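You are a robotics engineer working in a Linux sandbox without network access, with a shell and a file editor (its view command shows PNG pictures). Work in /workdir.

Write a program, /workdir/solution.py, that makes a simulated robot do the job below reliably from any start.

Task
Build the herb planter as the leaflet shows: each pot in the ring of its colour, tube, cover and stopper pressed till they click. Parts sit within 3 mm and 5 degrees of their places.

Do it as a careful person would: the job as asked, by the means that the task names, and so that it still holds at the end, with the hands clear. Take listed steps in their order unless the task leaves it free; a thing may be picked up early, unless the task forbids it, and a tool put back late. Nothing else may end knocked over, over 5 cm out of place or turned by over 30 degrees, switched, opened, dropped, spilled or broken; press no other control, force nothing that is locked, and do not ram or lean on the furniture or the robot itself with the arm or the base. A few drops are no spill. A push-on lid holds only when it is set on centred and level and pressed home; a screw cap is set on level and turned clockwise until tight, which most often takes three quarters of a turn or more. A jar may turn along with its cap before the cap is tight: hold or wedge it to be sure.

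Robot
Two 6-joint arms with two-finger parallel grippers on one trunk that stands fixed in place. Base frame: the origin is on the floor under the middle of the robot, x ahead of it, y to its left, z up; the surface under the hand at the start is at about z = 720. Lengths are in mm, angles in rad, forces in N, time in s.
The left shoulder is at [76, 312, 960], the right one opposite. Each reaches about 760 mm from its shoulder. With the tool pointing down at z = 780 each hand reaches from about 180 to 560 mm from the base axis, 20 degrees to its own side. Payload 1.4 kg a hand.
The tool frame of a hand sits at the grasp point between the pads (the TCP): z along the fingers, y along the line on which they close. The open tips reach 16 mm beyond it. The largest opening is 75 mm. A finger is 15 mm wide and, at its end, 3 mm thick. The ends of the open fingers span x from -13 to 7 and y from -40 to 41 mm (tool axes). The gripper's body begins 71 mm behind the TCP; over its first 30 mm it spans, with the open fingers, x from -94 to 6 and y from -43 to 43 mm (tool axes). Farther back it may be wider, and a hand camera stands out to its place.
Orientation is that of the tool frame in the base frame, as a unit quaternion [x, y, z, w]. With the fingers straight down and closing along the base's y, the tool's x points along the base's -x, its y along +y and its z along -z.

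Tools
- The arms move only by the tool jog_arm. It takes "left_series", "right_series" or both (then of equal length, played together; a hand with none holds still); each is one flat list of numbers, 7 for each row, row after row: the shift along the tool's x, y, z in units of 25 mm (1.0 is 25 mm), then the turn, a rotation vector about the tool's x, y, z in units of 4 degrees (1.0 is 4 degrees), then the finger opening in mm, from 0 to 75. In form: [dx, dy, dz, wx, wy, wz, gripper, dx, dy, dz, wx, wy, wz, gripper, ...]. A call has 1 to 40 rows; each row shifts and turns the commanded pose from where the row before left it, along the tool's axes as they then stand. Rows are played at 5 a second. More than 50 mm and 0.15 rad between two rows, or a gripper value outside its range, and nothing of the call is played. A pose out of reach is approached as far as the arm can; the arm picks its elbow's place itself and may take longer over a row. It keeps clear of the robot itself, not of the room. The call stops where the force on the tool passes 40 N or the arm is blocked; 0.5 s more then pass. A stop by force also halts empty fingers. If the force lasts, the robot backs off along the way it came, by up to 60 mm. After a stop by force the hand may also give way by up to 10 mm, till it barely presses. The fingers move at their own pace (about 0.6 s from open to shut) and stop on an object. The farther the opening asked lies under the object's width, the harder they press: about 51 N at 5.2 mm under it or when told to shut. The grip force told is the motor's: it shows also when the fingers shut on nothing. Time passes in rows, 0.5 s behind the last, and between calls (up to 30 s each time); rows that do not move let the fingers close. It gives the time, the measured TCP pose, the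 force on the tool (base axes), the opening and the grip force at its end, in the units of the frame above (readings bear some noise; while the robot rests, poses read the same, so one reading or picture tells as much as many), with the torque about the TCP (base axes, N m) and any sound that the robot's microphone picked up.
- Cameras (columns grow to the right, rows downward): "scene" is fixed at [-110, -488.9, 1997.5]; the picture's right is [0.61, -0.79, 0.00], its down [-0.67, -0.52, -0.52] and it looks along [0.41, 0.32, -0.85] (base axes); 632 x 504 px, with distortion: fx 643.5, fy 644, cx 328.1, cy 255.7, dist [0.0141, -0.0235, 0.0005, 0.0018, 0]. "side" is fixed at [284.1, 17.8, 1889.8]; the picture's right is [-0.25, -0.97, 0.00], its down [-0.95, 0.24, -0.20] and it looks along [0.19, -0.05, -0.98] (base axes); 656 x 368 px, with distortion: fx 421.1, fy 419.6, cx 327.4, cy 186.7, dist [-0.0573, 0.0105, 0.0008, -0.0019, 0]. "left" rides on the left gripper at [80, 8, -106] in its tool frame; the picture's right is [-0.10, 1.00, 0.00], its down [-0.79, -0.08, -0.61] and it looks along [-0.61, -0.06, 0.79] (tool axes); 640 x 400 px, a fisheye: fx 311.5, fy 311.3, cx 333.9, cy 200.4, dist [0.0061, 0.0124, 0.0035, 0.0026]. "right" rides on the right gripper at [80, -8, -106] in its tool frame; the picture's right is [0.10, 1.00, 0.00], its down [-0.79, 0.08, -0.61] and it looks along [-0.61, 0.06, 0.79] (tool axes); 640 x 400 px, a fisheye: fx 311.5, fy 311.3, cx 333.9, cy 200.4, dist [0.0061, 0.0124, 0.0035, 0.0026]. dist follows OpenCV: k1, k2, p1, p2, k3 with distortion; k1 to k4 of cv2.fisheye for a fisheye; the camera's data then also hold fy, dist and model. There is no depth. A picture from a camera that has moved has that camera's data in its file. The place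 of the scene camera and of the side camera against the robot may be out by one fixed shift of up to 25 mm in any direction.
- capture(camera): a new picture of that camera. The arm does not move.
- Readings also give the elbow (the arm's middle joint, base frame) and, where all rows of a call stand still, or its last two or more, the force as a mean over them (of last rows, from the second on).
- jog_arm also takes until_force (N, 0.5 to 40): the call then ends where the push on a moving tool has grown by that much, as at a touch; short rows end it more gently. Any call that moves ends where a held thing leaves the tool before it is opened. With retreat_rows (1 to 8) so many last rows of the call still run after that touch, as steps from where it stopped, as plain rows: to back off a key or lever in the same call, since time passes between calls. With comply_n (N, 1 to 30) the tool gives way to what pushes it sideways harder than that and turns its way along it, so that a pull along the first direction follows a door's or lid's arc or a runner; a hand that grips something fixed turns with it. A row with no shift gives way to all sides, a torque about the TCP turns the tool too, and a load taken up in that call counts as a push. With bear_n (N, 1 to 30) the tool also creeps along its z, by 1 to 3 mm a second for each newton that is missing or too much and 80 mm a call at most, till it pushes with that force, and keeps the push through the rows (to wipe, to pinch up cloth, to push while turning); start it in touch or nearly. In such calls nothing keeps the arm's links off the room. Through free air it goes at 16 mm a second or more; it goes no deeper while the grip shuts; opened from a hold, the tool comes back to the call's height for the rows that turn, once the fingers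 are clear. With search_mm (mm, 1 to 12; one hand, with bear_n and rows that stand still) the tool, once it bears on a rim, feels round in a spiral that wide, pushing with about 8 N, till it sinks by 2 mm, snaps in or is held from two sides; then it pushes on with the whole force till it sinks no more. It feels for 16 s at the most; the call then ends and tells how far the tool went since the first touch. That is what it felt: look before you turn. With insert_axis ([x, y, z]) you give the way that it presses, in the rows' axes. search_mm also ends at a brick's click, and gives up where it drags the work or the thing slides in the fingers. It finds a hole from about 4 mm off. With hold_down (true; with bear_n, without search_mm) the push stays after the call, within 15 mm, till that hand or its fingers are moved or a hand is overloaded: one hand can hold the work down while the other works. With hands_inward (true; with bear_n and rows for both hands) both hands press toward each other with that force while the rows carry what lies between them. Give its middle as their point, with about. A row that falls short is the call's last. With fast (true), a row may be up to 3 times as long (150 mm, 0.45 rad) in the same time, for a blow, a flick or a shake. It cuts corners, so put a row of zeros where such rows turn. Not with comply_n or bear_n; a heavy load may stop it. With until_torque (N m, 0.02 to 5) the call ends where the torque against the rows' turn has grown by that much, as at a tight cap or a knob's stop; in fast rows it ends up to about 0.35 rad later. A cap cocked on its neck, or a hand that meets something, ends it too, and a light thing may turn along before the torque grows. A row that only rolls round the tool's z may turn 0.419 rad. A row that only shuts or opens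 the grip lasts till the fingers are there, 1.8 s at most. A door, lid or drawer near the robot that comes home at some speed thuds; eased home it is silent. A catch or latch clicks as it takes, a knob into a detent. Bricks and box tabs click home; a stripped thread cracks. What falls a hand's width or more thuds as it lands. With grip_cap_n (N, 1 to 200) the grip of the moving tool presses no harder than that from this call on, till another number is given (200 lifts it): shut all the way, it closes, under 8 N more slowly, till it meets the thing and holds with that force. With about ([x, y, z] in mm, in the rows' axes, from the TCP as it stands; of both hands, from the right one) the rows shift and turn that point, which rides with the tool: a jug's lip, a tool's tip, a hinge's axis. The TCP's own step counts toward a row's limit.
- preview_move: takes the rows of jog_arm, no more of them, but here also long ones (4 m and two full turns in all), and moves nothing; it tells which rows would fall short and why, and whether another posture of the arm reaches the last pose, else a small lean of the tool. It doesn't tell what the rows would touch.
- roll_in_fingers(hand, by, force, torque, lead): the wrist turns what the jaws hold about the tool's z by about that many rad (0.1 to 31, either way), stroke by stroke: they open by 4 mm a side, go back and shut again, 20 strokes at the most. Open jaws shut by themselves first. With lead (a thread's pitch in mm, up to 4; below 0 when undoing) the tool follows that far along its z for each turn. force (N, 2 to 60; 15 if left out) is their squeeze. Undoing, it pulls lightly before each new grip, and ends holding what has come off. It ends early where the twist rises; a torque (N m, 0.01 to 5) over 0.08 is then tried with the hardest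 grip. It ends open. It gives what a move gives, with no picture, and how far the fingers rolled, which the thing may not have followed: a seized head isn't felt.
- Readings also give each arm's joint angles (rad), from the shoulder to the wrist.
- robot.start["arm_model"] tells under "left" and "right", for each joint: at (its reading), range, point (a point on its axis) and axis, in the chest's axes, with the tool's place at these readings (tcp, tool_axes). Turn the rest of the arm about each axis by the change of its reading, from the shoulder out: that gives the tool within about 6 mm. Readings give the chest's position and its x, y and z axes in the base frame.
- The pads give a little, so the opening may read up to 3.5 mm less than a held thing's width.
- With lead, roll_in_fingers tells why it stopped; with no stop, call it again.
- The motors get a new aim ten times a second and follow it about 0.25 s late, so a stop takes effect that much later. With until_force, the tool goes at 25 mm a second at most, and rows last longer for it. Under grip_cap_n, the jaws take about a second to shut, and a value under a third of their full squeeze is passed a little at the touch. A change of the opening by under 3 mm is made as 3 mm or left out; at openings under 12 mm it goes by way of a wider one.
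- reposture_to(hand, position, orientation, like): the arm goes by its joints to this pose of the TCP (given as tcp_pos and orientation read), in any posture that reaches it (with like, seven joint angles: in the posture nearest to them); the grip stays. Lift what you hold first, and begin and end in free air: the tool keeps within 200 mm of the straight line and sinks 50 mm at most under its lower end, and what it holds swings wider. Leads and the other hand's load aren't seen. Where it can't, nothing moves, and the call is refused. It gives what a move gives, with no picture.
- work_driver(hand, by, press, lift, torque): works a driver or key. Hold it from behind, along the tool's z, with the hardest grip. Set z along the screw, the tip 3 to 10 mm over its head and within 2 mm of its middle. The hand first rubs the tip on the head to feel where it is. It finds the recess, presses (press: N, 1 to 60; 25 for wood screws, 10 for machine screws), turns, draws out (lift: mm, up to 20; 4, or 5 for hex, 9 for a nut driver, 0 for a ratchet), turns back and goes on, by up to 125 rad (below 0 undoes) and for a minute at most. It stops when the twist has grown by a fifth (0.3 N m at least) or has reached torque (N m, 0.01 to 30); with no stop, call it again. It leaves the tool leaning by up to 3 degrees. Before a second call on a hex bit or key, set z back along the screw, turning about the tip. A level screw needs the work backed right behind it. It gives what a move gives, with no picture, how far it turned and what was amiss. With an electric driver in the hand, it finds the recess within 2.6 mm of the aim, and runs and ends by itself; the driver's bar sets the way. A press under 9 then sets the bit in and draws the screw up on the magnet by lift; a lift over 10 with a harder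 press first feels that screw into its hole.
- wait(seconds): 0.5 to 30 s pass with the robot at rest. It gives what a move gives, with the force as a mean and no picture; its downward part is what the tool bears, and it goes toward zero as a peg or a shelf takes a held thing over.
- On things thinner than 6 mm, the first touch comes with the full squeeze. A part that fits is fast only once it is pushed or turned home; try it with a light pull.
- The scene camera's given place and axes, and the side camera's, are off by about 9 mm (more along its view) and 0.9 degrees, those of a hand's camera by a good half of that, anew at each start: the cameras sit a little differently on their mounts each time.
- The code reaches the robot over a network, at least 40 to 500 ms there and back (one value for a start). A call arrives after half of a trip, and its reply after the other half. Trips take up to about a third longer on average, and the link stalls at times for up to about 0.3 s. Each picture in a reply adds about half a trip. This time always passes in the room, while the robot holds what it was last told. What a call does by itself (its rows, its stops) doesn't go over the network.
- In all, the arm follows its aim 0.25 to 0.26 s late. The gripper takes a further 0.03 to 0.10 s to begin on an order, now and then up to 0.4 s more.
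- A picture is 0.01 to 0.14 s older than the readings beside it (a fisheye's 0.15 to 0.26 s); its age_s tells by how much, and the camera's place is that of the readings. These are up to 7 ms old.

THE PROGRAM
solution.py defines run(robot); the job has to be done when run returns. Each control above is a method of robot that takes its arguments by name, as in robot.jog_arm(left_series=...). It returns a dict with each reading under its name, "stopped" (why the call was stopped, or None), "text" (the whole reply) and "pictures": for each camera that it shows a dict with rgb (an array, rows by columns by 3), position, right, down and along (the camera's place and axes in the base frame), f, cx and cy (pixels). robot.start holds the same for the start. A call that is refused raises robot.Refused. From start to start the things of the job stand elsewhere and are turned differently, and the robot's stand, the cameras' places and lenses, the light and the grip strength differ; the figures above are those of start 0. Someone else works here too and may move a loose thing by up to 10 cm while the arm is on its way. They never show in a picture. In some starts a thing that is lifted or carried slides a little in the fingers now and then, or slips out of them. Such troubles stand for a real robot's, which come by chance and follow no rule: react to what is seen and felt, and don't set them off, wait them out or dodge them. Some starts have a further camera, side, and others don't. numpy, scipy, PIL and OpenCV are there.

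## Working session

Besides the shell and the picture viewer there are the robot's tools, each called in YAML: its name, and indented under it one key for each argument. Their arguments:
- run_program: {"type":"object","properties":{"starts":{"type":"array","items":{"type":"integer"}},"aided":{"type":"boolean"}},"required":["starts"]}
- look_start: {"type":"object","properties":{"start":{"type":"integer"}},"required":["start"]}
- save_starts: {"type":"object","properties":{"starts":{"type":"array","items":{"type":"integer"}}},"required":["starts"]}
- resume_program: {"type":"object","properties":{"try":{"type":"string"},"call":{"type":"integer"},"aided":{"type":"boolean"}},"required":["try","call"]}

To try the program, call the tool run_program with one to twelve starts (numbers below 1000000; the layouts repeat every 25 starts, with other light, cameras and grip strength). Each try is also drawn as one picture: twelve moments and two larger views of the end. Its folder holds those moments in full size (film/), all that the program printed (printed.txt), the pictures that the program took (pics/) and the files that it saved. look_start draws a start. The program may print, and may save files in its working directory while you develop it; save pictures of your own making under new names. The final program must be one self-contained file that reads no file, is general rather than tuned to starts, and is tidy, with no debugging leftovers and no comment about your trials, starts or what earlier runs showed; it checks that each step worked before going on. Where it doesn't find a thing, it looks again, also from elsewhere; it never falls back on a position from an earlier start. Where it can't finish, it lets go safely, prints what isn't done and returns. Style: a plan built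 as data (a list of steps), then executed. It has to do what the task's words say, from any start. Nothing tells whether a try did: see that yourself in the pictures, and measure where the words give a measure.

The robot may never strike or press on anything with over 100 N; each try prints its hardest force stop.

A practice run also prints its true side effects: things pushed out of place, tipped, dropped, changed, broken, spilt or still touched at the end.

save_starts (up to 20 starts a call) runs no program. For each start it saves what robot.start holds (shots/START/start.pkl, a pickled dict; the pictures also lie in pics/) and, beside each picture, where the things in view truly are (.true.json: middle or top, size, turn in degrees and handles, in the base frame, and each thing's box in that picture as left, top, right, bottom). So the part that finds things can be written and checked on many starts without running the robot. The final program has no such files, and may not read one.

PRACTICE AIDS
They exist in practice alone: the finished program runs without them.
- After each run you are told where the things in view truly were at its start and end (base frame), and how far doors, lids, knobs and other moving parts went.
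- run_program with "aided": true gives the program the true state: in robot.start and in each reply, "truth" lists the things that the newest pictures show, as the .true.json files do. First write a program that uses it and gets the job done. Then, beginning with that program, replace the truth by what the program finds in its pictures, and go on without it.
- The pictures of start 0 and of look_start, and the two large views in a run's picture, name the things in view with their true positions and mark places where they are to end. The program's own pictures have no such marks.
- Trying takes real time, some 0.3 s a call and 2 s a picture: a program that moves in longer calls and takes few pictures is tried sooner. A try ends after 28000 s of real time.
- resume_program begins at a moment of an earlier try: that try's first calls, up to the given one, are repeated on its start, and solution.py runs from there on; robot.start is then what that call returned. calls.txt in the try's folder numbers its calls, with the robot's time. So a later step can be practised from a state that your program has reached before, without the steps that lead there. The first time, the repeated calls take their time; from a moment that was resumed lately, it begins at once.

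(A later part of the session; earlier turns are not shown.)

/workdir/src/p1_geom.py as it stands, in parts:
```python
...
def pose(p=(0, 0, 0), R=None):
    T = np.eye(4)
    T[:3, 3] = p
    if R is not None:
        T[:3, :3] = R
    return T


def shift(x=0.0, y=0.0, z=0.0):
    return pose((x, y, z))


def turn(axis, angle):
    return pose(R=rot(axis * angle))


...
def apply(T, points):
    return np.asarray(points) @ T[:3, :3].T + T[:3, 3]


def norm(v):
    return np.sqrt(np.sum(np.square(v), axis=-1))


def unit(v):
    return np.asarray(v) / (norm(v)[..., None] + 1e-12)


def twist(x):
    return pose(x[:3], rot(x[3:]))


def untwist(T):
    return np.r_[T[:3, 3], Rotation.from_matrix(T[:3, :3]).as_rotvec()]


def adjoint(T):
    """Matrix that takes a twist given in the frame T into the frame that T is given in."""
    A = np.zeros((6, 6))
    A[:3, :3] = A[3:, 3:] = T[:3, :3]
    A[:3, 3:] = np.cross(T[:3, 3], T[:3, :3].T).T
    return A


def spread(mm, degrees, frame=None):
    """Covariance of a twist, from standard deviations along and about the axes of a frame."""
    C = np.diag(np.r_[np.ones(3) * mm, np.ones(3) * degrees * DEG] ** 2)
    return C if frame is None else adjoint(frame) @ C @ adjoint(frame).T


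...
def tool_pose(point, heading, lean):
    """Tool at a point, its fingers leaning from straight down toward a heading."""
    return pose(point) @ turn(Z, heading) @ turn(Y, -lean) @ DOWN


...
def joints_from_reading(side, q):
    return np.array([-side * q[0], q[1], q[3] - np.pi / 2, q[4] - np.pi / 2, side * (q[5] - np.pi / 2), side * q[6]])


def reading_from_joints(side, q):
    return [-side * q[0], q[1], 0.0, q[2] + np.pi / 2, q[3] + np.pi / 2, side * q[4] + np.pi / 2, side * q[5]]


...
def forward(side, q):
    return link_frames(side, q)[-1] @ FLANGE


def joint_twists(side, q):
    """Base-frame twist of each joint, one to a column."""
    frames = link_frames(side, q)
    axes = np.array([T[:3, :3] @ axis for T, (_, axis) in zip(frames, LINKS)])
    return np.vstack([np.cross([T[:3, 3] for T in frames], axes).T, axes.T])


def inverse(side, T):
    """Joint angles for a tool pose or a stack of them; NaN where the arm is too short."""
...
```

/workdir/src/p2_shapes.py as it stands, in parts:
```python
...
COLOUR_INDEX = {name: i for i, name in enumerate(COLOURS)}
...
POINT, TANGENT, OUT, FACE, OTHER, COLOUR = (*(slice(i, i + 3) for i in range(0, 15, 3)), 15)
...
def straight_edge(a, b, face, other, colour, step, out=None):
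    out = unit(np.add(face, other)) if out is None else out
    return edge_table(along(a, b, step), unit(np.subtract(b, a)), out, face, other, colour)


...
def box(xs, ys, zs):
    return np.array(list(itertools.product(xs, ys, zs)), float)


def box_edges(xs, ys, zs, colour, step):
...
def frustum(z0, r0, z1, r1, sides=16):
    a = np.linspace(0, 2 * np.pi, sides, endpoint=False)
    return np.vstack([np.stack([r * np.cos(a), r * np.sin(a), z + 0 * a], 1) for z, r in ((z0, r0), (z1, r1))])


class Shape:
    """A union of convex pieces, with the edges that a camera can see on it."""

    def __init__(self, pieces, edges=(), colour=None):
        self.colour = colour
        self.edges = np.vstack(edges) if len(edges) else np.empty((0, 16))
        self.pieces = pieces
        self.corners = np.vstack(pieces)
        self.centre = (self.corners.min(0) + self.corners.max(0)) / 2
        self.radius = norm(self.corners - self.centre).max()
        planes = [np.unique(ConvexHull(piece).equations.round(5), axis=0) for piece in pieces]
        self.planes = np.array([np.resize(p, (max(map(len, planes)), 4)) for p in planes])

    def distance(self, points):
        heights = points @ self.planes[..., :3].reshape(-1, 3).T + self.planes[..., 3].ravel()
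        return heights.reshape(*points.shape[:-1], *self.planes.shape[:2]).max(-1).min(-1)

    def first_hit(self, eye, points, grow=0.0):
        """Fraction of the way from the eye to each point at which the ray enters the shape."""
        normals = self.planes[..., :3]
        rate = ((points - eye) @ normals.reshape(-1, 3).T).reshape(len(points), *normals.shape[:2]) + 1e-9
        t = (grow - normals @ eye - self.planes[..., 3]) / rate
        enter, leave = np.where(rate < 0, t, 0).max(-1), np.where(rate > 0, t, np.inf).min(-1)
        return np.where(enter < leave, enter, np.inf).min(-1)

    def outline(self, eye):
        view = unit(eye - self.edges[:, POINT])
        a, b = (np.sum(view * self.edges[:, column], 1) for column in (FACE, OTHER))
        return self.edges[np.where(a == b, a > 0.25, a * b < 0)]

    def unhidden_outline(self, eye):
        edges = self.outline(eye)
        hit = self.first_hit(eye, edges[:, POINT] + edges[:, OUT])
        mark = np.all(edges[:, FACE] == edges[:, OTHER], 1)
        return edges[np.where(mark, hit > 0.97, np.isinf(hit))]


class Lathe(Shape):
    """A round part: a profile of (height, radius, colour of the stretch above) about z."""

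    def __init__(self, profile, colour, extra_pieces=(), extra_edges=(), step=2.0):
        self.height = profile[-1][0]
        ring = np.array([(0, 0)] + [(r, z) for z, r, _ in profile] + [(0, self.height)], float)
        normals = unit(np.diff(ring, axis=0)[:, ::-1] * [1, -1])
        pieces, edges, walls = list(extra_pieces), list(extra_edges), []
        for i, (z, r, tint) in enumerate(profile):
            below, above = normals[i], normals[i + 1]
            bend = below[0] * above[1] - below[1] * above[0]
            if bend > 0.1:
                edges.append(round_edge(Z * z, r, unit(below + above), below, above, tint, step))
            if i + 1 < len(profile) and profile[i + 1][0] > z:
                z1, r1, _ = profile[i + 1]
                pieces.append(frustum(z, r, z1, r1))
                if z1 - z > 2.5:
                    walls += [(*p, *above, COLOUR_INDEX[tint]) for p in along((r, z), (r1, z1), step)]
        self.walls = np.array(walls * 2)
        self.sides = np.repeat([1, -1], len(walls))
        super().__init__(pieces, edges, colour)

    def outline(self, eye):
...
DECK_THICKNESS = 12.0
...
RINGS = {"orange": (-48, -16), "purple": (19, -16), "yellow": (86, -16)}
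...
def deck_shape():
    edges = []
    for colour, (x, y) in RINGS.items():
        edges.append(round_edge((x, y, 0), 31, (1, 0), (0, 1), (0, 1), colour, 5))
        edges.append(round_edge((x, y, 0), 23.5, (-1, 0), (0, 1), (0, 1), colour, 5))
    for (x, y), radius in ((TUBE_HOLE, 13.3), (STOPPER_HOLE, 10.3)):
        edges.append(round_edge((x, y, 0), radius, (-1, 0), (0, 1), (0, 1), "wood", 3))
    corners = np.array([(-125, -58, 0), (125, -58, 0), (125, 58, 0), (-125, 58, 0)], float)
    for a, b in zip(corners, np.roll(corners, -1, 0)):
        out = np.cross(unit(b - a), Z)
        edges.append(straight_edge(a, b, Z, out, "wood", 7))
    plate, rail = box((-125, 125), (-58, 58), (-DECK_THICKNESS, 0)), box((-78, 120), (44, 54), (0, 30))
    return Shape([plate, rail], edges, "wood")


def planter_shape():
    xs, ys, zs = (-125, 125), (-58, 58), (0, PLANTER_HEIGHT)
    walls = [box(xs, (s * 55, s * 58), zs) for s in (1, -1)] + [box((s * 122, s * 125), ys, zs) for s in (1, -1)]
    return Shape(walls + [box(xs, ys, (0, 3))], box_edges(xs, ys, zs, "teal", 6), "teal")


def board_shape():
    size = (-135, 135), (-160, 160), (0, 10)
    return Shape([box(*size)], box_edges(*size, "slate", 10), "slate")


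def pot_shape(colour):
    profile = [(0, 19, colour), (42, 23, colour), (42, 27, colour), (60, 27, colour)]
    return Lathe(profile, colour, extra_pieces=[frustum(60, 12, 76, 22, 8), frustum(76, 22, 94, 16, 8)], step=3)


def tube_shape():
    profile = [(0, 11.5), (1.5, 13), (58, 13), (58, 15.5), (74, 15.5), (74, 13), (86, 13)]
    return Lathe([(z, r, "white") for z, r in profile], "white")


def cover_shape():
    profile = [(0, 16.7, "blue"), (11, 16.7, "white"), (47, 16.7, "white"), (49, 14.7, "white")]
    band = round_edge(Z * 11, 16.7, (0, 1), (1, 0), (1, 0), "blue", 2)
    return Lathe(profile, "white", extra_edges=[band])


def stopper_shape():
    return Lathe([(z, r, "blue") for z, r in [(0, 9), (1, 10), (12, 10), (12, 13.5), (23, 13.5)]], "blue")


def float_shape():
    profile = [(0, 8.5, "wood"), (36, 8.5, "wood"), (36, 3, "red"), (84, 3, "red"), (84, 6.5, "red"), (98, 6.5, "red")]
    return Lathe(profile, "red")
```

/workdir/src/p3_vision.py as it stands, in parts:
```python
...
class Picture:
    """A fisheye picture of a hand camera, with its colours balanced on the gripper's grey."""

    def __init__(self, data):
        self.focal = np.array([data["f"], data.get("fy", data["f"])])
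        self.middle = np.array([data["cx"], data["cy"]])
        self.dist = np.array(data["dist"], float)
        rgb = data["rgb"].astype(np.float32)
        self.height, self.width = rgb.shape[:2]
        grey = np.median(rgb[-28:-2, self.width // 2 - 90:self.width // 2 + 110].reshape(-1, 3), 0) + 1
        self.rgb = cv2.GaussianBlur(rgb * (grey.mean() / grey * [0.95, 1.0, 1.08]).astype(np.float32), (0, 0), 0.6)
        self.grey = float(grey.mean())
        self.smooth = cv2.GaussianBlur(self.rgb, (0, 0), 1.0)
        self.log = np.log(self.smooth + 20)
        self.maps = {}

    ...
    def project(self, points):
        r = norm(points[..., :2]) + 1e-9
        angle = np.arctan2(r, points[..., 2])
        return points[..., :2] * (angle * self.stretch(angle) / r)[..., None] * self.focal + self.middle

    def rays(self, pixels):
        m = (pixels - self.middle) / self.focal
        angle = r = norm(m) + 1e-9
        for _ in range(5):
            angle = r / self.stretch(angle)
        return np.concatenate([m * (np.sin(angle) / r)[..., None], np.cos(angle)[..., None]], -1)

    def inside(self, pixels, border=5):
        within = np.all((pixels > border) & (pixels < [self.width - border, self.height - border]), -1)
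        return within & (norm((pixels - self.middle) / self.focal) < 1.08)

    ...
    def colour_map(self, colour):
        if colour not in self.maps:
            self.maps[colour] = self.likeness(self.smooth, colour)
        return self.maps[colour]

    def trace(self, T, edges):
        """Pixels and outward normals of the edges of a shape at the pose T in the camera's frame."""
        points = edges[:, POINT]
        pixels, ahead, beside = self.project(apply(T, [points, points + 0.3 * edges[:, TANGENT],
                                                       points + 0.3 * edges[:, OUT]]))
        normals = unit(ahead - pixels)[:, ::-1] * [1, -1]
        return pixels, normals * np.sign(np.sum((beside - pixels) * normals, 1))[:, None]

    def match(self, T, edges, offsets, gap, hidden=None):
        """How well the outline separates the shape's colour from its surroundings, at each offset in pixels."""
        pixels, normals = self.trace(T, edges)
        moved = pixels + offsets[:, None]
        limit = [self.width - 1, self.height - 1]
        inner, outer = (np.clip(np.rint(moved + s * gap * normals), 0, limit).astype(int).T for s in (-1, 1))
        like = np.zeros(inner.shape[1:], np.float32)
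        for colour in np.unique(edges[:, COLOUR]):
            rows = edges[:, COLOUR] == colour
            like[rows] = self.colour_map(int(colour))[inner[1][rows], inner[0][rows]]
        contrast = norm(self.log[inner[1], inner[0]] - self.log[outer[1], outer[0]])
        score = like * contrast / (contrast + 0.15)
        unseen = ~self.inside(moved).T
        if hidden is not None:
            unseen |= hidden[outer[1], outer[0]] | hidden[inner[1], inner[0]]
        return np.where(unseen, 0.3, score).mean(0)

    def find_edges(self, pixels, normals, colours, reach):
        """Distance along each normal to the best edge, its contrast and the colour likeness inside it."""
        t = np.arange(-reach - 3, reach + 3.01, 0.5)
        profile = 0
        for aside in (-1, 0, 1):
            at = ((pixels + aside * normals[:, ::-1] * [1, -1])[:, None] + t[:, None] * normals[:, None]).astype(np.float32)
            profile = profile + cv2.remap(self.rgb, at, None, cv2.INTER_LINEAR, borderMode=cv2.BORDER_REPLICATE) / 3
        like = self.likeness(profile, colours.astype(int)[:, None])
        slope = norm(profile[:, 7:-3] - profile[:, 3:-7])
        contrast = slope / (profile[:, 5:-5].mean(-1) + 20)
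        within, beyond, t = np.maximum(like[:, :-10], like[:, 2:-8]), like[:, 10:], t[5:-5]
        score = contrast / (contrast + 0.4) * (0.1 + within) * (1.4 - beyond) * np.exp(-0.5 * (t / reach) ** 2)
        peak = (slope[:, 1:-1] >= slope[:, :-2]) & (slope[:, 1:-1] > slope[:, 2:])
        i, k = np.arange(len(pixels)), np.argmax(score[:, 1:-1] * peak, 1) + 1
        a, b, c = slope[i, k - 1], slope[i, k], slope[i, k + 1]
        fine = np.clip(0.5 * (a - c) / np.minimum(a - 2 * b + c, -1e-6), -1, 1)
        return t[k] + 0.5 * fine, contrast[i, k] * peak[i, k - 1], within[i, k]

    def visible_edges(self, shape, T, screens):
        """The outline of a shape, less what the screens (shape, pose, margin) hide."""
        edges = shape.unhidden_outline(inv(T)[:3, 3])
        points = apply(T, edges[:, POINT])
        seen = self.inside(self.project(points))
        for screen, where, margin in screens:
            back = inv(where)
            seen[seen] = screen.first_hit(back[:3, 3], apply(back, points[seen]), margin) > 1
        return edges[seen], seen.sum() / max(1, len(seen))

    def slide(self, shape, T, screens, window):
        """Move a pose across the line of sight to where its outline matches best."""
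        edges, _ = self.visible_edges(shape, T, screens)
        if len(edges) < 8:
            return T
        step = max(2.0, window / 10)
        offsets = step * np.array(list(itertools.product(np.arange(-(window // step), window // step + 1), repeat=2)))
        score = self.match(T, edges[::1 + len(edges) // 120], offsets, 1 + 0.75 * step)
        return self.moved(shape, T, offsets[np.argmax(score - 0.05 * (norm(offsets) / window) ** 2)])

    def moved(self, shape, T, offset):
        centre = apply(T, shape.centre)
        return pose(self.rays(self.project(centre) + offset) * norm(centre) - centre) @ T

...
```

```bash
cd /workdir/src && python - <<'E'
s=open('p3_vision.py').read()
a=s.index('    def match('); b=s.index('    def find_edges')
s=s[:a]+'''    def match(self, outlines, normals, colours, gap, hidden=None):
        """How well each outline (pixels) separates the shape's colours from their surroundings."""
        limit = [self.width - 1, self.height - 1]
        inner, outer = (np.clip(outlines + (s * gap * normals + 0.5), 0, limit).astype(int).T for s in (-1, 1))
        like = np.zeros(inner.shape[1:], np.float32)
        for colour in np.unique(colours):
            rows = colours == colour
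            like[rows] = self.colour_map(int(colour))[inner[1][rows], inner[0][rows]]
        contrast = norm(self.log[inner[1], inner[0]] - self.log[outer[1], outer[0]])
        unseen = ~self.inside(outlines).T
        if hidden is not None:
            unseen |= hidden[outer[1], outer[0]] | hidden[inner[1], inner[0]]
        return np.where(unseen, 0.25, like * contrast / (contrast + 0.15)).mean(0)

'''+s[b:]
s=s.replace('''        score = self.match(T, edges[::1 + len(edges) // 120], offsets, 1 + 0.75 * step)
        return self.moved(shape, T, offsets[np.argmax(score - 0.05 * (norm(offsets) / window) ** 2)])

    def moved(self, shape, T, offset):
        centre = apply(T, shape.centre)
''','''        edges = edges[::1 + len(edges) // 120]
        pixels, normals = self.trace(T, edges)
        score = self.match(pixels + offsets[:, None], normals, edges[:, COLOUR], 1 + 0.75 * step)
        offset = offsets[np.argmax(score - 0.05 * (norm(offsets) / window) ** 2)]
        centre = apply(T, edges[:, POINT].mean(0))
''')
s=s.replace('''    def visible_edges(self, shape, T, screens):''','''    @staticmethod
    def screened(points, screens):
        """Which points lie behind one of the screens, each a (shape, pose, margin)."""
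        hidden = np.zeros(len(points), bool)
        for shape, where, margin in screens:
            back = inv(where)
            local = apply(back, points)
            near = norm(np.cross(unit(local - back[:3, 3]), shape.centre - back[:3, 3])) < shape.radius + 2 * margin
            if near.any():
                hidden[near] |= shape.first_hit(back[:3, 3], local[near], margin) < 1
        return hidden

    def hidden_map(self, screens):
        v, u = np.mgrid[2:self.height + 2:4, 2:self.width + 2:4]
        hidden = self.screened(150 * self.rays(np.stack([u.ravel(), v.ravel()], 1)), screens)
        return np.kron(hidden.reshape(u.shape), np.ones((4, 4), bool))

    def visible_edges(self, shape, T, screens):''')
a=s.index('        """The outline of a shape, less'); b=s.index('        return edges[seen], seen')
s=s[:a]+'''        """The outline of a shape as far as it shows, and which fraction of it that is."""
        edges = shape.unhidden_outline(inv(T)[:3, 3])
        points = apply(T, edges[:, POINT])
        seen = self.inside(self.project(points)) & ~self.screened(points, screens)
'''+s[b:]
s=s.replace('''    def __init__(self, data):
        self.focal''','''    def __init__(self, data, arm):
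        self.arm, self.joints, self.opening = arm, arm.joints, arm.opening
        self.focal''')
open('p3_vision.py','w').write(s)

s=open('p2_shapes.py').read()
s=s.replace('''    """A union of convex pieces, with the edges that a camera can see on it."""

    def __init__(self, pieces, edges=(), colour=None):
        self.colour = colour
''','''    """A union of convex pieces, with the edges that a camera can see on it.

    The key (colour, point, radius) is a patch by which to spot it.  Each rest (pose, yaws) is a way in which it
    can stand or lie on the plane z = 0, with the turns about the vertical that look different.
    """

    def __init__(self, pieces, edges=(), key=None, rests=()):
        self.key, self.rests = key, rests
''')
s=s.replace('''    def __init__(self, profile, colour, extra_pieces=(), extra_edges=(), step=2.0):''','''    def __init__(self, profile, key, extra_pieces=(), extra_edges=(), step=2.0, stands_on_top=False):''')
s=s.replace('''        super().__init__(pieces, edges, colour)
''','''        rests = [(np.eye(4), [0.0])] + [(shift(z=self.height) @ turn(Y, np.pi), [0.0])] * stands_on_top
        hull = ConvexHull(ring)
        for ends, (nr, nz, offset) in zip(hull.simplices, hull.equations):
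            if nr > 0.5 and np.ptp(ring[ends, 1]) > 0.4 * self.height:
                rests.append((shift(z=-offset) @ turn(Y, np.arctan2(nr, -nz)), np.arange(0, 360, 10) * DEG))
        super().__init__(pieces, edges, key, rests)
''')
s=s.replace('''Shape([plate, rail], edges, "wood")''','''Shape([plate, rail], edges, ("purple", (*RINGS["purple"], 0), 31),
                 [(shift(z=DECK_THICKNESS), np.arange(0, 360, 4) * DEG)])''')
s=s.replace('''box_edges(xs, ys, zs, "teal", 6), "teal")''','''box_edges(xs, ys, zs, "teal", 6), ("teal", (0, 0, 50), 50),
                 [(np.eye(4), np.arange(-178, 2, 4) * DEG)])''')
s=s.replace('''box_edges(*size, "slate", 10), "slate")''','''box_edges(*size, "slate", 10), ("slate", (0, 0, 10), 130),
                 [(np.eye(4), np.arange(-132, -45, 3) * DEG)])''')
s=s.replace('''Lathe(profile, colour, extra_pieces=[frustum(60, 12, 76, 22, 8), frustum(76, 22, 94, 16, 8)], step=3)''','''Lathe(profile, (colour, (0, 0, 30), 22), [frustum(60, 12, 76, 22, 8), frustum(76, 22, 94, 16, 8)], step=3)''')
s=s.replace('''for z, r in profile], "white")''','''for z, r in profile], ("white", (0, 0, 43), 13))''')
s=s.replace('''Lathe(profile, "white", extra_edges=[band])''','''Lathe(profile, ("blue", (0, 0, 6), 16), extra_edges=[band], stands_on_top=True)''')
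s=s.replace('''    return Lathe([(z, r, "blue") for z, r in [(0, 9), (1, 10), (12, 10), (12, 13.5), (23, 13.5)]], "blue")''','''    profile = [(0, 9), (1, 10), (12, 10), (12, 13.5), (23, 13.5)]
    return Lathe([(z, r, "blue") for z, r in profile], ("blue", (0, 0, 14), 11), stands_on_top=True)''')
s=s.replace('''    return Lathe(profile, "red")
''','''    return Lathe(profile, ("red", (0, 0, 91), 7))


def cup_shape(radius):
    return Lathe([(0, radius, "slate"), (18, radius, "slate")], ("slate", (0, 0, 9), radius))


def finger_pieces(side):
    """One finger, with the middle of its pad at the origin and its back toward side * y."""
    levels = [(16, -6, 5.2, 0, 2.7), (-13.5, -31, 7.3, 0.7, 6.4), (-43, -56, 8, 2.3, 18), (-57, -68, 8, 3, 18)]
    slabs = [box((x0, x1), (side * y0, side * y1), (z,)) for z, x0, x1, y0, y1 in levels]
    return [np.vstack(pair) for pair in zip(slabs, slabs[1:])]


def open_fingers_shape(opening):
    """The edges that a hand camera sees of its own open fingers."""
    outer = [(5.24, 2.74, 16.13), (7.24, 6.33, -13.49), (8.13, 17.83, -43.2)]
    inner = [(4.77, 0.11, 15.96), (-5.75, 0.07, 15.96), (-18.34, 0.0, 1.28), (-42.29, 1.39, -27.0)]
    edges = []
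    for side in (1, -1):
        for line, out, step in ((outer, Y * side, 2.5), (inner, -Y * side, 2.5), ([inner[0], outer[0]], Z, 0.7)):
            line = (np.array(line) + Y * opening / 2) * [1, side, 1]
            edges += [straight_edge(a, b, X, -X, "grey", step, out)[1:-1] for a, b in zip(line, line[1:])]
    shape = Shape([box((-1, 1), (-1, 1), (-1, 1))], edges)
    shape.unhidden_outline = lambda eye: shape.edges
    return shape


FINGERS = {side: Shape(finger_pieces(side)) for side in (1, -1)}
PALM = Shape([box((-10, 9), (-43, 43), (-72, -50)), box((-94, -60), (-43, 43), (-72, -45)),
              box((-94, 8), (-43, 43), (-82, -60)), apply(shift(-44), frustum(-200, 33, -80, 33, 8))])
CAMERA_MOUNT = Shape([box((64, 104), (-24, 24), (-136, -92)), box((-20, 80), (-20, 20), (-140, -112))])
''')
open('p2_shapes.py','w').write(s)
E
cat > p4_scene.py <<'E'
# ---------------------------------------------------------------------------------- what is known of the scene

OFFSET_SD, PLAY_SD = 1.4 * DEG, 0.2 * DEG
TRACKED, FOUND = 0.55, 0.65
AREA = (190, 760), (-720, 620)


class Body:
    """A thing whose pose is estimated in its parent's frame (no parent: the base frame; no pose: not found yet)."""

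    def __init__(self, name, shape, area=AREA):
        self.name, self.shape, self.area = name, shape, area
        self.parent = self.local = self.states = None


class Arm:
    """An arm whose true joint angles are the readings plus a fixed offset plus a play that varies as it moves."""

    def __init__(self, name):
        self.name, self.side = name, SIDE[name]
        self.camera = Body(name + " camera", None)
        self.error = np.zeros(12)
        self.states = self.joints = self.command = self.opening = self.grip = None

    @property
    def correction(self):
        return self.error[:6] + self.error[6:]

    @property
    def tool(self):
        return forward(self.side, self.joints + self.correction)

    def reading_for(self, T):
        return inverse(self.side, T) - self.correction

    def nominal_mount(self):
        s = self.side
        U, _, V = np.linalg.svd([[-0.098 * s, -0.7866, -0.610], [0.9951, -0.0785 * s, -0.059 * s], [0, -0.613, 0.790]])
        return pose((79.5, 7.65 * s, -106.3), U @ V)


class Scene:
    """One Kalman filter for the arms' errors, the cameras' mounts and the poses of all things."""

    def __init__(self, arms, bodies):
        self.arms, self.bodies = arms, {body.name: body for body in bodies}
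        self.posed = bodies + [arm.camera for arm in arms]
        size = 0
        for item in arms + self.posed:
            item.states = slice(size, size + (12 if item in arms else 6))
            size = item.states.stop
        self.P = np.zeros((size, size))
        for arm in arms:
            self.P[arm.states, arm.states] = np.diag(np.repeat([OFFSET_SD, PLAY_SD], 6) ** 2)
            self.put(arm.camera, arm, arm.nominal_mount(), spread(5, 0.35))

    def __getitem__(self, name):
        return self.bodies[name]

    def known(self):
        return [body for body in self.bodies.values() if body.local is not None]

    def frame(self, item):
        """Pose of an arm's tool or of a body, and the base-frame twist that each state's error gives it."""
        if item is None or isinstance(item, Arm):
            J = np.zeros((6, len(self.P)))
            if item is not None:
                J[:, item.states] = np.tile(joint_twists(item.side, item.joints + item.correction), 2)
            return (np.eye(4) if item is None else item.tool), J
        T, J = self.frame(item.parent)
        T = T @ item.local
        J[:, item.states] = adjoint(T)
        return T, J

    def where(self, item):
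        if item is None or isinstance(item, Arm):
            return np.eye(4) if item is None else item.tool
        return self.where(item.parent) @ item.local

    def relative(self, viewer, item):
        (A, JA), (B, JB) = self.frame(viewer), self.frame(item)
        return inv(A) @ B, adjoint(inv(B)) @ (JB - JA)

    def put(self, body, parent, local, covariance):
        body.parent, body.local = parent, local
        self.P[body.states, :] = self.P[:, body.states] = 0
        self.P[body.states, body.states] = covariance

    def attach(self, body, parent, mm, degrees):
        """Keep a body where it is but let it ride on another parent, with some fresh doubt about its pose."""
        body.local, H = self.relative(parent, body)
        body.parent, rows = parent, H @ self.P
        self.P[body.states, :], self.P[:, body.states] = rows, rows.T
        self.P[body.states, body.states] = rows @ H.T
        self.loosen(body, mm, degrees)

    def loosen(self, body, mm, degrees):
        """Add doubt about a body's pose, given along and about its parent's axes."""
        frame = pose(body.shape.centre, body.local[:3, :3].T)
        self.P[body.states, body.states] += spread(mm, degrees, frame)

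    def follow(self, arm, joints):
        """Take a new joint reading; what was learnt of the play fades as the arm moves."""
        keep = 1.0 if arm.joints is None else np.exp(-np.abs(joints - arm.joints).max() / 0.15)
        play = slice(arm.states.start + 6, arm.states.stop)
        arm.joints = joints
        arm.error[6:] *= keep
        self.P[play, :] *= keep
        self.P[:, play] *= keep
        self.P[play, play] += np.eye(6) * (1 - keep**2) * PLAY_SD**2

    def update(self, H, information, gradient):
        gain = self.P @ H.T @ np.linalg.inv(np.eye(6) + information @ H @ self.P @ H.T)
        change = gain @ gradient
        self.P -= gain @ information @ H @ self.P
        self.P = (self.P + self.P.T) / 2
        for arm in self.arms:
            arm.error += change[arm.states]
        for body in self.posed:
            if body.local is not None:
                body.local = body.local @ twist(change[body.states])

    def gripper_screens(self, arm, opening, back):
        T = back @ arm.tool
        return [(PALM, T, 2.0)] + [(shape, T @ shift(y=side * opening / 2), 1.2) for side, shape in FINGERS.items()]

    def screens(self, picture, body):
        """All that may hide a body in a picture."""
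        back = inv(self.where(picture.arm.camera))
        screens = self.gripper_screens(picture.arm, picture.opening, back)
        for arm in self.arms:
            if arm is not picture.arm:
                screens += self.gripper_screens(arm, arm.opening, back) + [(CAMERA_MOUNT, back @ arm.tool, 0.0)]
        return screens + [(other.shape, back @ self.where(other), 1.0) for other in self.known()
                          if other is not body and "board" not in other.name]

    def absorb(self, picture, item, shape, fit):
        """Let a fit correct the estimate; a fit that is far off means that the thing has shifted."""
        expected, H = self.relative(picture.arm.camera, item)
        gradient = fit.information @ untwist(inv(expected) @ fit.pose) + fit.gradient
        soften = np.linalg.inv(np.eye(6) + fit.information @ spread(0.15, 0.1, pose(shape.centre)))
        information, gradient = soften @ fit.information, soften @ gradient
        for _ in range(3 * isinstance(item, Body)):
            S = H @ self.P @ H.T
            pull = np.linalg.solve(np.eye(6) + information @ S, gradient)
            if pull @ S @ pull < 16:
                break
            self.loosen(item, (4, 4, 2), (3, 3, 5))
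        self.update(H, information, gradient)

    def calibrate(self, picture):
        """Find the camera's mount from the open fingers."""
        shape = open_fingers_shape(picture.opening)
        expected, H = self.relative(picture.arm.camera, picture.arm)
        fits = []
        for depth in (0.93, 1.0, 1.07):
            start = picture.slide(shape, pose(expected[:3, 3] * depth, expected[:3, :3]), [], 36)
            fits.append(picture.fit(shape, expected, H @ self.P @ H.T + spread(3, 0.1), [], start))
        best = max(fits, key=lambda fit: fit.quality if fit else 0)
        if best is None or best.quality < FOUND:
            return False
        self.absorb(picture, picture.arm, shape, best)
        return True

    def track(self, picture, body):
        """Refine a body's pose where it is expected.  True: it is there; False: it is not; None: can't be seen."""
        self.follow(picture.arm, picture.joints)
        shape, screens = body.shape, self.screens(picture, body)
        expected, H = self.relative(picture.arm.camera, body)
        distance = norm(apply(expected, shape.centre))
        edges, seen = picture.visible_edges(shape, expected, screens)
        if len(edges) < 14 or seen < 0.25 or distance > 330 + 2 * shape.radius:
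            return None
        S = H @ self.P @ H.T
        centred = adjoint(pose(-shape.centre))
        window = np.sqrt(np.linalg.eigvalsh((centred @ S @ centred.T)[:3, :3])[-1]) * 2.5 * picture.focal[0] / distance
        fits = []
        for mm, degrees in ((1, 1), (4, 5)):
            start = picture.slide(shape, expected, screens, min(45, window + 5 * mm))
            fits.append(picture.fit(shape, expected, S + spread(mm, degrees, pose(shape.centre)), screens, start))
            if fits[-1] and fits[-1].quality > 0.8:
                break
        best = max(fits, key=lambda fit: fit.quality if fit else 0)
        if best is None or best.quality < TRACKED:
            return False if seen > 0.45 else None
        self.absorb(picture, body, shape, best)
        return True

    def ground(self, points):
        """Height of what is under each point, and how sure that is."""
        height, doubt = np.full(len(points), TABLE), np.full(len(points), 0.7)
        for name, board in self.bodies.items():
            if "board" in name and board.local is not None:
                local = apply(inv(board.local), points)
                outside = (np.abs(local[:, :2]) - board.shape.corners[:, :2].max(0)).max(1)
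                height[outside < 0] = TABLE + 10
                doubt[np.abs(outside) < 35] = 4.0
        return height, doubt

    def guesses(self, picture, body):
        """Resting poses of a body that suit a picture, as (score, pose), the best first."""
        shape, (colour, key, radius) = body.shape, body.shape.key
        camera = self.where(picture.arm.camera)
        back = inv(camera)
        hidden = picture.hidden_map(self.gripper_screens(picture.arm, picture.opening, back))
        total = cv2.integral(picture.colour_map(COLOUR_INDEX[colour]) * ~hidden)
        step = float(np.clip(shape.radius / 15, 2.5, 8))
        grid = box(np.arange(*body.area[0], step), np.arange(*body.area[1], step), (TABLE,))
        grid = grid[norm(grid - camera[:3, 3]) < 480 + shape.radius]
        if "board" not in body.name:
            grid[:, 2] = self.ground(grid)[0]
        found = []
        for rest, yaws in shape.rests:
            rest = pose(-apply(rest, key) * [1, 1, 0]) @ rest
            spots = apply(back, grid + apply(rest, key))
            pixels, half = picture.project(spots), np.maximum(2, radius * picture.focal[0] / norm(spots))
            (u0, v0), (u1, v1) = (np.clip(pixels + s * half[:, None], 0, [picture.width, picture.height]).astype(int).T
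                                  for s in (-1, 1))
            share = (total[v1, u1] - total[v0, u1] - total[v1, u0] + total[v0, u0]) / (2 * half) ** 2
            likely = picture.inside(pixels) & (share > 0.08)
            tiles = np.floor(grid[:, :2] / (16 * step)) @ [1, 1000]
            for tile in np.unique(tiles[likely]):
                chosen = np.flatnonzero(likely & (tiles == tile))
                places = grid[chosen[share[chosen] > 0.6 * share[chosen].max()]]
                middle = places.mean(0)
                for yaw in yaws:
                    placed = turn(Z, yaw) @ rest
                    T = back @ pose(middle) @ placed
                    edges = shape.outline(inv(T)[:3, 3])
                    edges = edges[::1 + len(edges) // 56]
                    points = apply(T, edges[:, POINT]) + ((places - middle) @ camera[:3, :3])[:, None]
                    gap = 1.5 + 0.6 * step * picture.focal[0] / norm(apply(T, shape.centre))
                    score = picture.match(picture.project(points), picture.trace(T, edges)[1], edges[:, COLOUR], gap, hidden)
                    found.append((score.max(), pose(places[score.argmax()]) @ placed))
        distinct = []
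        for score, T in sorted(found, key=lambda guess: -guess[0])[:80]:
            probe = apply(T, shape.corners[[0, -1]])
            if score > 0.3 and all(norm(probe - apply(U, shape.corners[[0, -1]])).max() > 5 * step for _, U in distinct):
                distinct.append((score, T))
        return distinct[:5]

    def resting_doubt(self, body, T):
        """Covariance of the pose of a body that was guessed to rest at T."""
        centre = apply(T, body.shape.centre)
        height = 0.7 if "board" in body.name else self.ground(centre[None])[1][0]
        tilt = 0.3 if "board" in body.name or body.name == "planter" else 1.0 if T[2, 2] > 0.99 else 4.0
        if body.name == "deck":
            height, tilt = 3.0, 3.0
        return spread((25, 25, max(height, 0.5 * tilt)), (tilt, tilt, 15), inv(T) @ pose(centre))

    def search(self, pictures, body):
        """Look for a body anywhere in some pictures; it is put where it shows best."""
        best, earlier = (0, None), body.local
        body.local = None
        for picture in pictures:
            self.follow(picture.arm, picture.joints)
            camera, J = self.frame(picture.arm.camera)
            screens = self.screens(picture, body)
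            for _, T in self.guesses(picture, body):
                H, doubt = adjoint(inv(T)) @ J, self.resting_doubt(body, T)
                fit = picture.fit(body.shape, inv(camera) @ T, H @ self.P @ H.T + doubt, screens,
                                  reaches=(8, 7, 6, 5, 4, 3, 2, 2))
                if fit and fit.quality > FOUND and fit.seen > 0.3 and self.has_room(body, camera @ fit.pose):
                    merit = fit.quality * min(1, 0.6 + 0.5 * fit.seen) - norm(fit.pose[:3, 3]) / 4000
                    if merit > best[0]:
                        best = (merit, (picture, T, doubt, fit))
        body.local = earlier
        if best[1] is None:
            return False
        picture, T, doubt, fit = best[1]
        self.follow(picture.arm, picture.joints)
        self.put(body, None, T, doubt)
        self.absorb(picture, body, body.shape, fit)
        return True

    def has_room(self, body, T):
        """False for a sighting inside another thing, which would be that thing mistaken for this one."""
        centre = apply(T, body.shape.centre)
        return all(other.shape.distance(apply(inv(self.where(other)), centre)) > 0 for other in self.known()
                   if other is not body and isinstance(other.shape, Lathe))


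E
cat > p5_arm.py <<'E'
# ------------------------------------------------------------------------------------------ moving the arms

STIFFNESS = np.array([80.0, 80.0, 80.0, 10.0, 10.0, 10.0]) * 1000
FRICTION_LAG = np.array([0.3, 1.15, 0.55, 0.85, 0.6, 0.55]) * DEG


class Trouble(Exception):
    """A step did not go as planned; it may be tried again."""


class Driver:
    """Commands the arms joint by joint, through the robot's rows of tool steps, and keeps the scene's readings."""

    def __init__(self, robot, scene):
        self.robot, self.scene = robot, scene
        self.reply, self.clicks = None, 0
        self.read(robot.start)
        for arm in scene.arms:
            arm.command, arm.grip = arm.joints, float(np.clip(arm.opening, 0, 75))

    def read(self, reply):
        self.reply = reply
        self.clicks += "click" in reply.get("text", "").lower()
        self.restore()

    def restore(self):
        for arm in self.scene.arms:
            self.scene.follow(arm, joints_from_reading(arm.side, self.reply[arm.name + "_joint angles"]))
            arm.opening = float(self.reply[arm.name + "_gripper_width"])

    def look(self, arm):
        self.restore()
        return Picture(self.robot.capture(camera=arm.name)["pictures"][arm.name], arm)

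    def send(self, arm, aims, speed=36.0, **options):
        """Command a sequence of joint angles, each in as few rows as the speed (mm a row) allows."""
        path = [arm.command]
        for aim in aims:
            aim, start = np.clip(aim, JOINT_LOW + 0.02, JOINT_HIGH - 0.02), path[-1]
            for count in itertools.count(1):
                points = [start + (aim - start) * i / count for i in range(count + 1)]
                poses = [forward(arm.side, q) for q in points]
                steps = np.array([untwist(inv(a) @ b) for a, b in zip(poses, poses[1:])])
                if max(norm(steps[:, :3]).max() / speed, norm(steps[:, 3:]).max() / min(0.14, speed / 200)) <= 1:
                    break
            path += points[1:]
        for first in range(0, len(path) - 1, 40):
            poses = [forward(arm.side, q) for q in path[first:first + 41]]
            rows = [np.r_[untwist(inv(a) @ b) / np.repeat([25, 4 * DEG], 3), arm.grip] for a, b in zip(poses, poses[1:])]
            self.read(self.robot.jog_arm(**{arm.name + "_series": np.ravel(rows).tolist()}, **options))
            arm.command = path[min(first + 40, len(path) - 1)]
            if self.reply["stopped"] or "out of reach" in self.reply["text"]:
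                self.resume(arm)
                return False
        return True

    def resume(self, arm):
        """After a call that ended early, command the arm to stay where it is."""
        reply, name = self.reply, arm.name
        try:
            self.read(self.robot.reposture_to(hand=name, position=list(reply[name + "_tcp_pos"]),
                                              orientation=list(reply[name + "_orientation"]),
                                              like=[float(a) for a in reading_from_joints(arm.side, arm.joints)]))
        except self.robot.Refused:
            pass
        arm.command = joints_from_reading(arm.side, reply[name + "_joint angles"])

    def travel(self, arm, aims, speed=36.0):
        """Pass through joint readings, leading each joint by the angle that its friction holds it back."""
        commands, previous = [], arm.joints
        for aim in aims:
            commands.append(aim + FRICTION_LAG * np.clip((aim - previous) / (0.5 * DEG), -1, 1))
            previous = aim
        if not self.send(arm, commands, speed):
            raise Trouble(f"the {arm.name} arm was stopped: {self.reply['stopped']}")

    def set_grip(self, arm, opening, force=200.0):
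        arm.grip = float(np.clip(opening, 0, 75))
        self.send(arm, [arm.command] * 3, grip_cap_n=force)


E
cd /workdir && cat > build.py <<'E'
import sys,glob
s=''.join(open(f).read() for f in sorted(glob.glob('/workdir/src/p*.py')))
for extra in sys.argv[1:]: s+='\n'+open('/workdir/'+extra).read()
open('/workdir/solution.py','w').write(s.rstrip('\n')+'\n')
E
cat > rec.py <<'E'
import pickle as _pk, traceback as _tb
np.set_printoptions(precision=2,suppress=True,linewidth=200)
class Rec:
    def __init__(s,r):
        s._r=r; s.start=r.start; s.Refused=r.Refused; s._f=open('calls.pkl','wb'); _pk.dump(('start',{},r.start),s._f); s._f.flush(); s.n=0; s.truth={t['name']:t for t in r.start.get('truth',[])}
    def __getattr__(s,k):
        def f(**a):
            s.n+=1
            r=getattr(s._r,k)(**a); _pk.dump((k,a,r),s._f); s._f.flush()
            s.truth.update({t['name']:t for t in r.get('truth') or []})
            return r
        return f
E
cat > t_survey.py <<'E'
def run(robot):
    robot=Rec(robot); arms=[Arm('left'),Arm('right')]; scene=Scene(arms,[]); d=Driver(robot,scene)
    for arm in arms[::-1]:
        d.travel(arm,[arm.reading_for(tool_pose((270,330*arm.side,960),0,0))])
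    for arm in arms[::-1]:
        s=arm.side
        for p,hd,ln in (((280,-60*s+300*s+150*s,930),-5*s,-5),((300,250*s,930),0,-10),((320,130*s,920),-35*s,0),((420,330*s,900),-10*s,10),((420,190*s,900),25*s,5)):
            d.travel(arm,[arm.reading_for(tool_pose(p,hd*DEG,ln*DEG))]); d.look(arm)
        d.travel(arm,[arm.reading_for(tool_pose((270,330*arm.side,960),0,0))])
E
python build.py rec.py t_survey.py && python -c "import solution"
```

```text
(no output)
```

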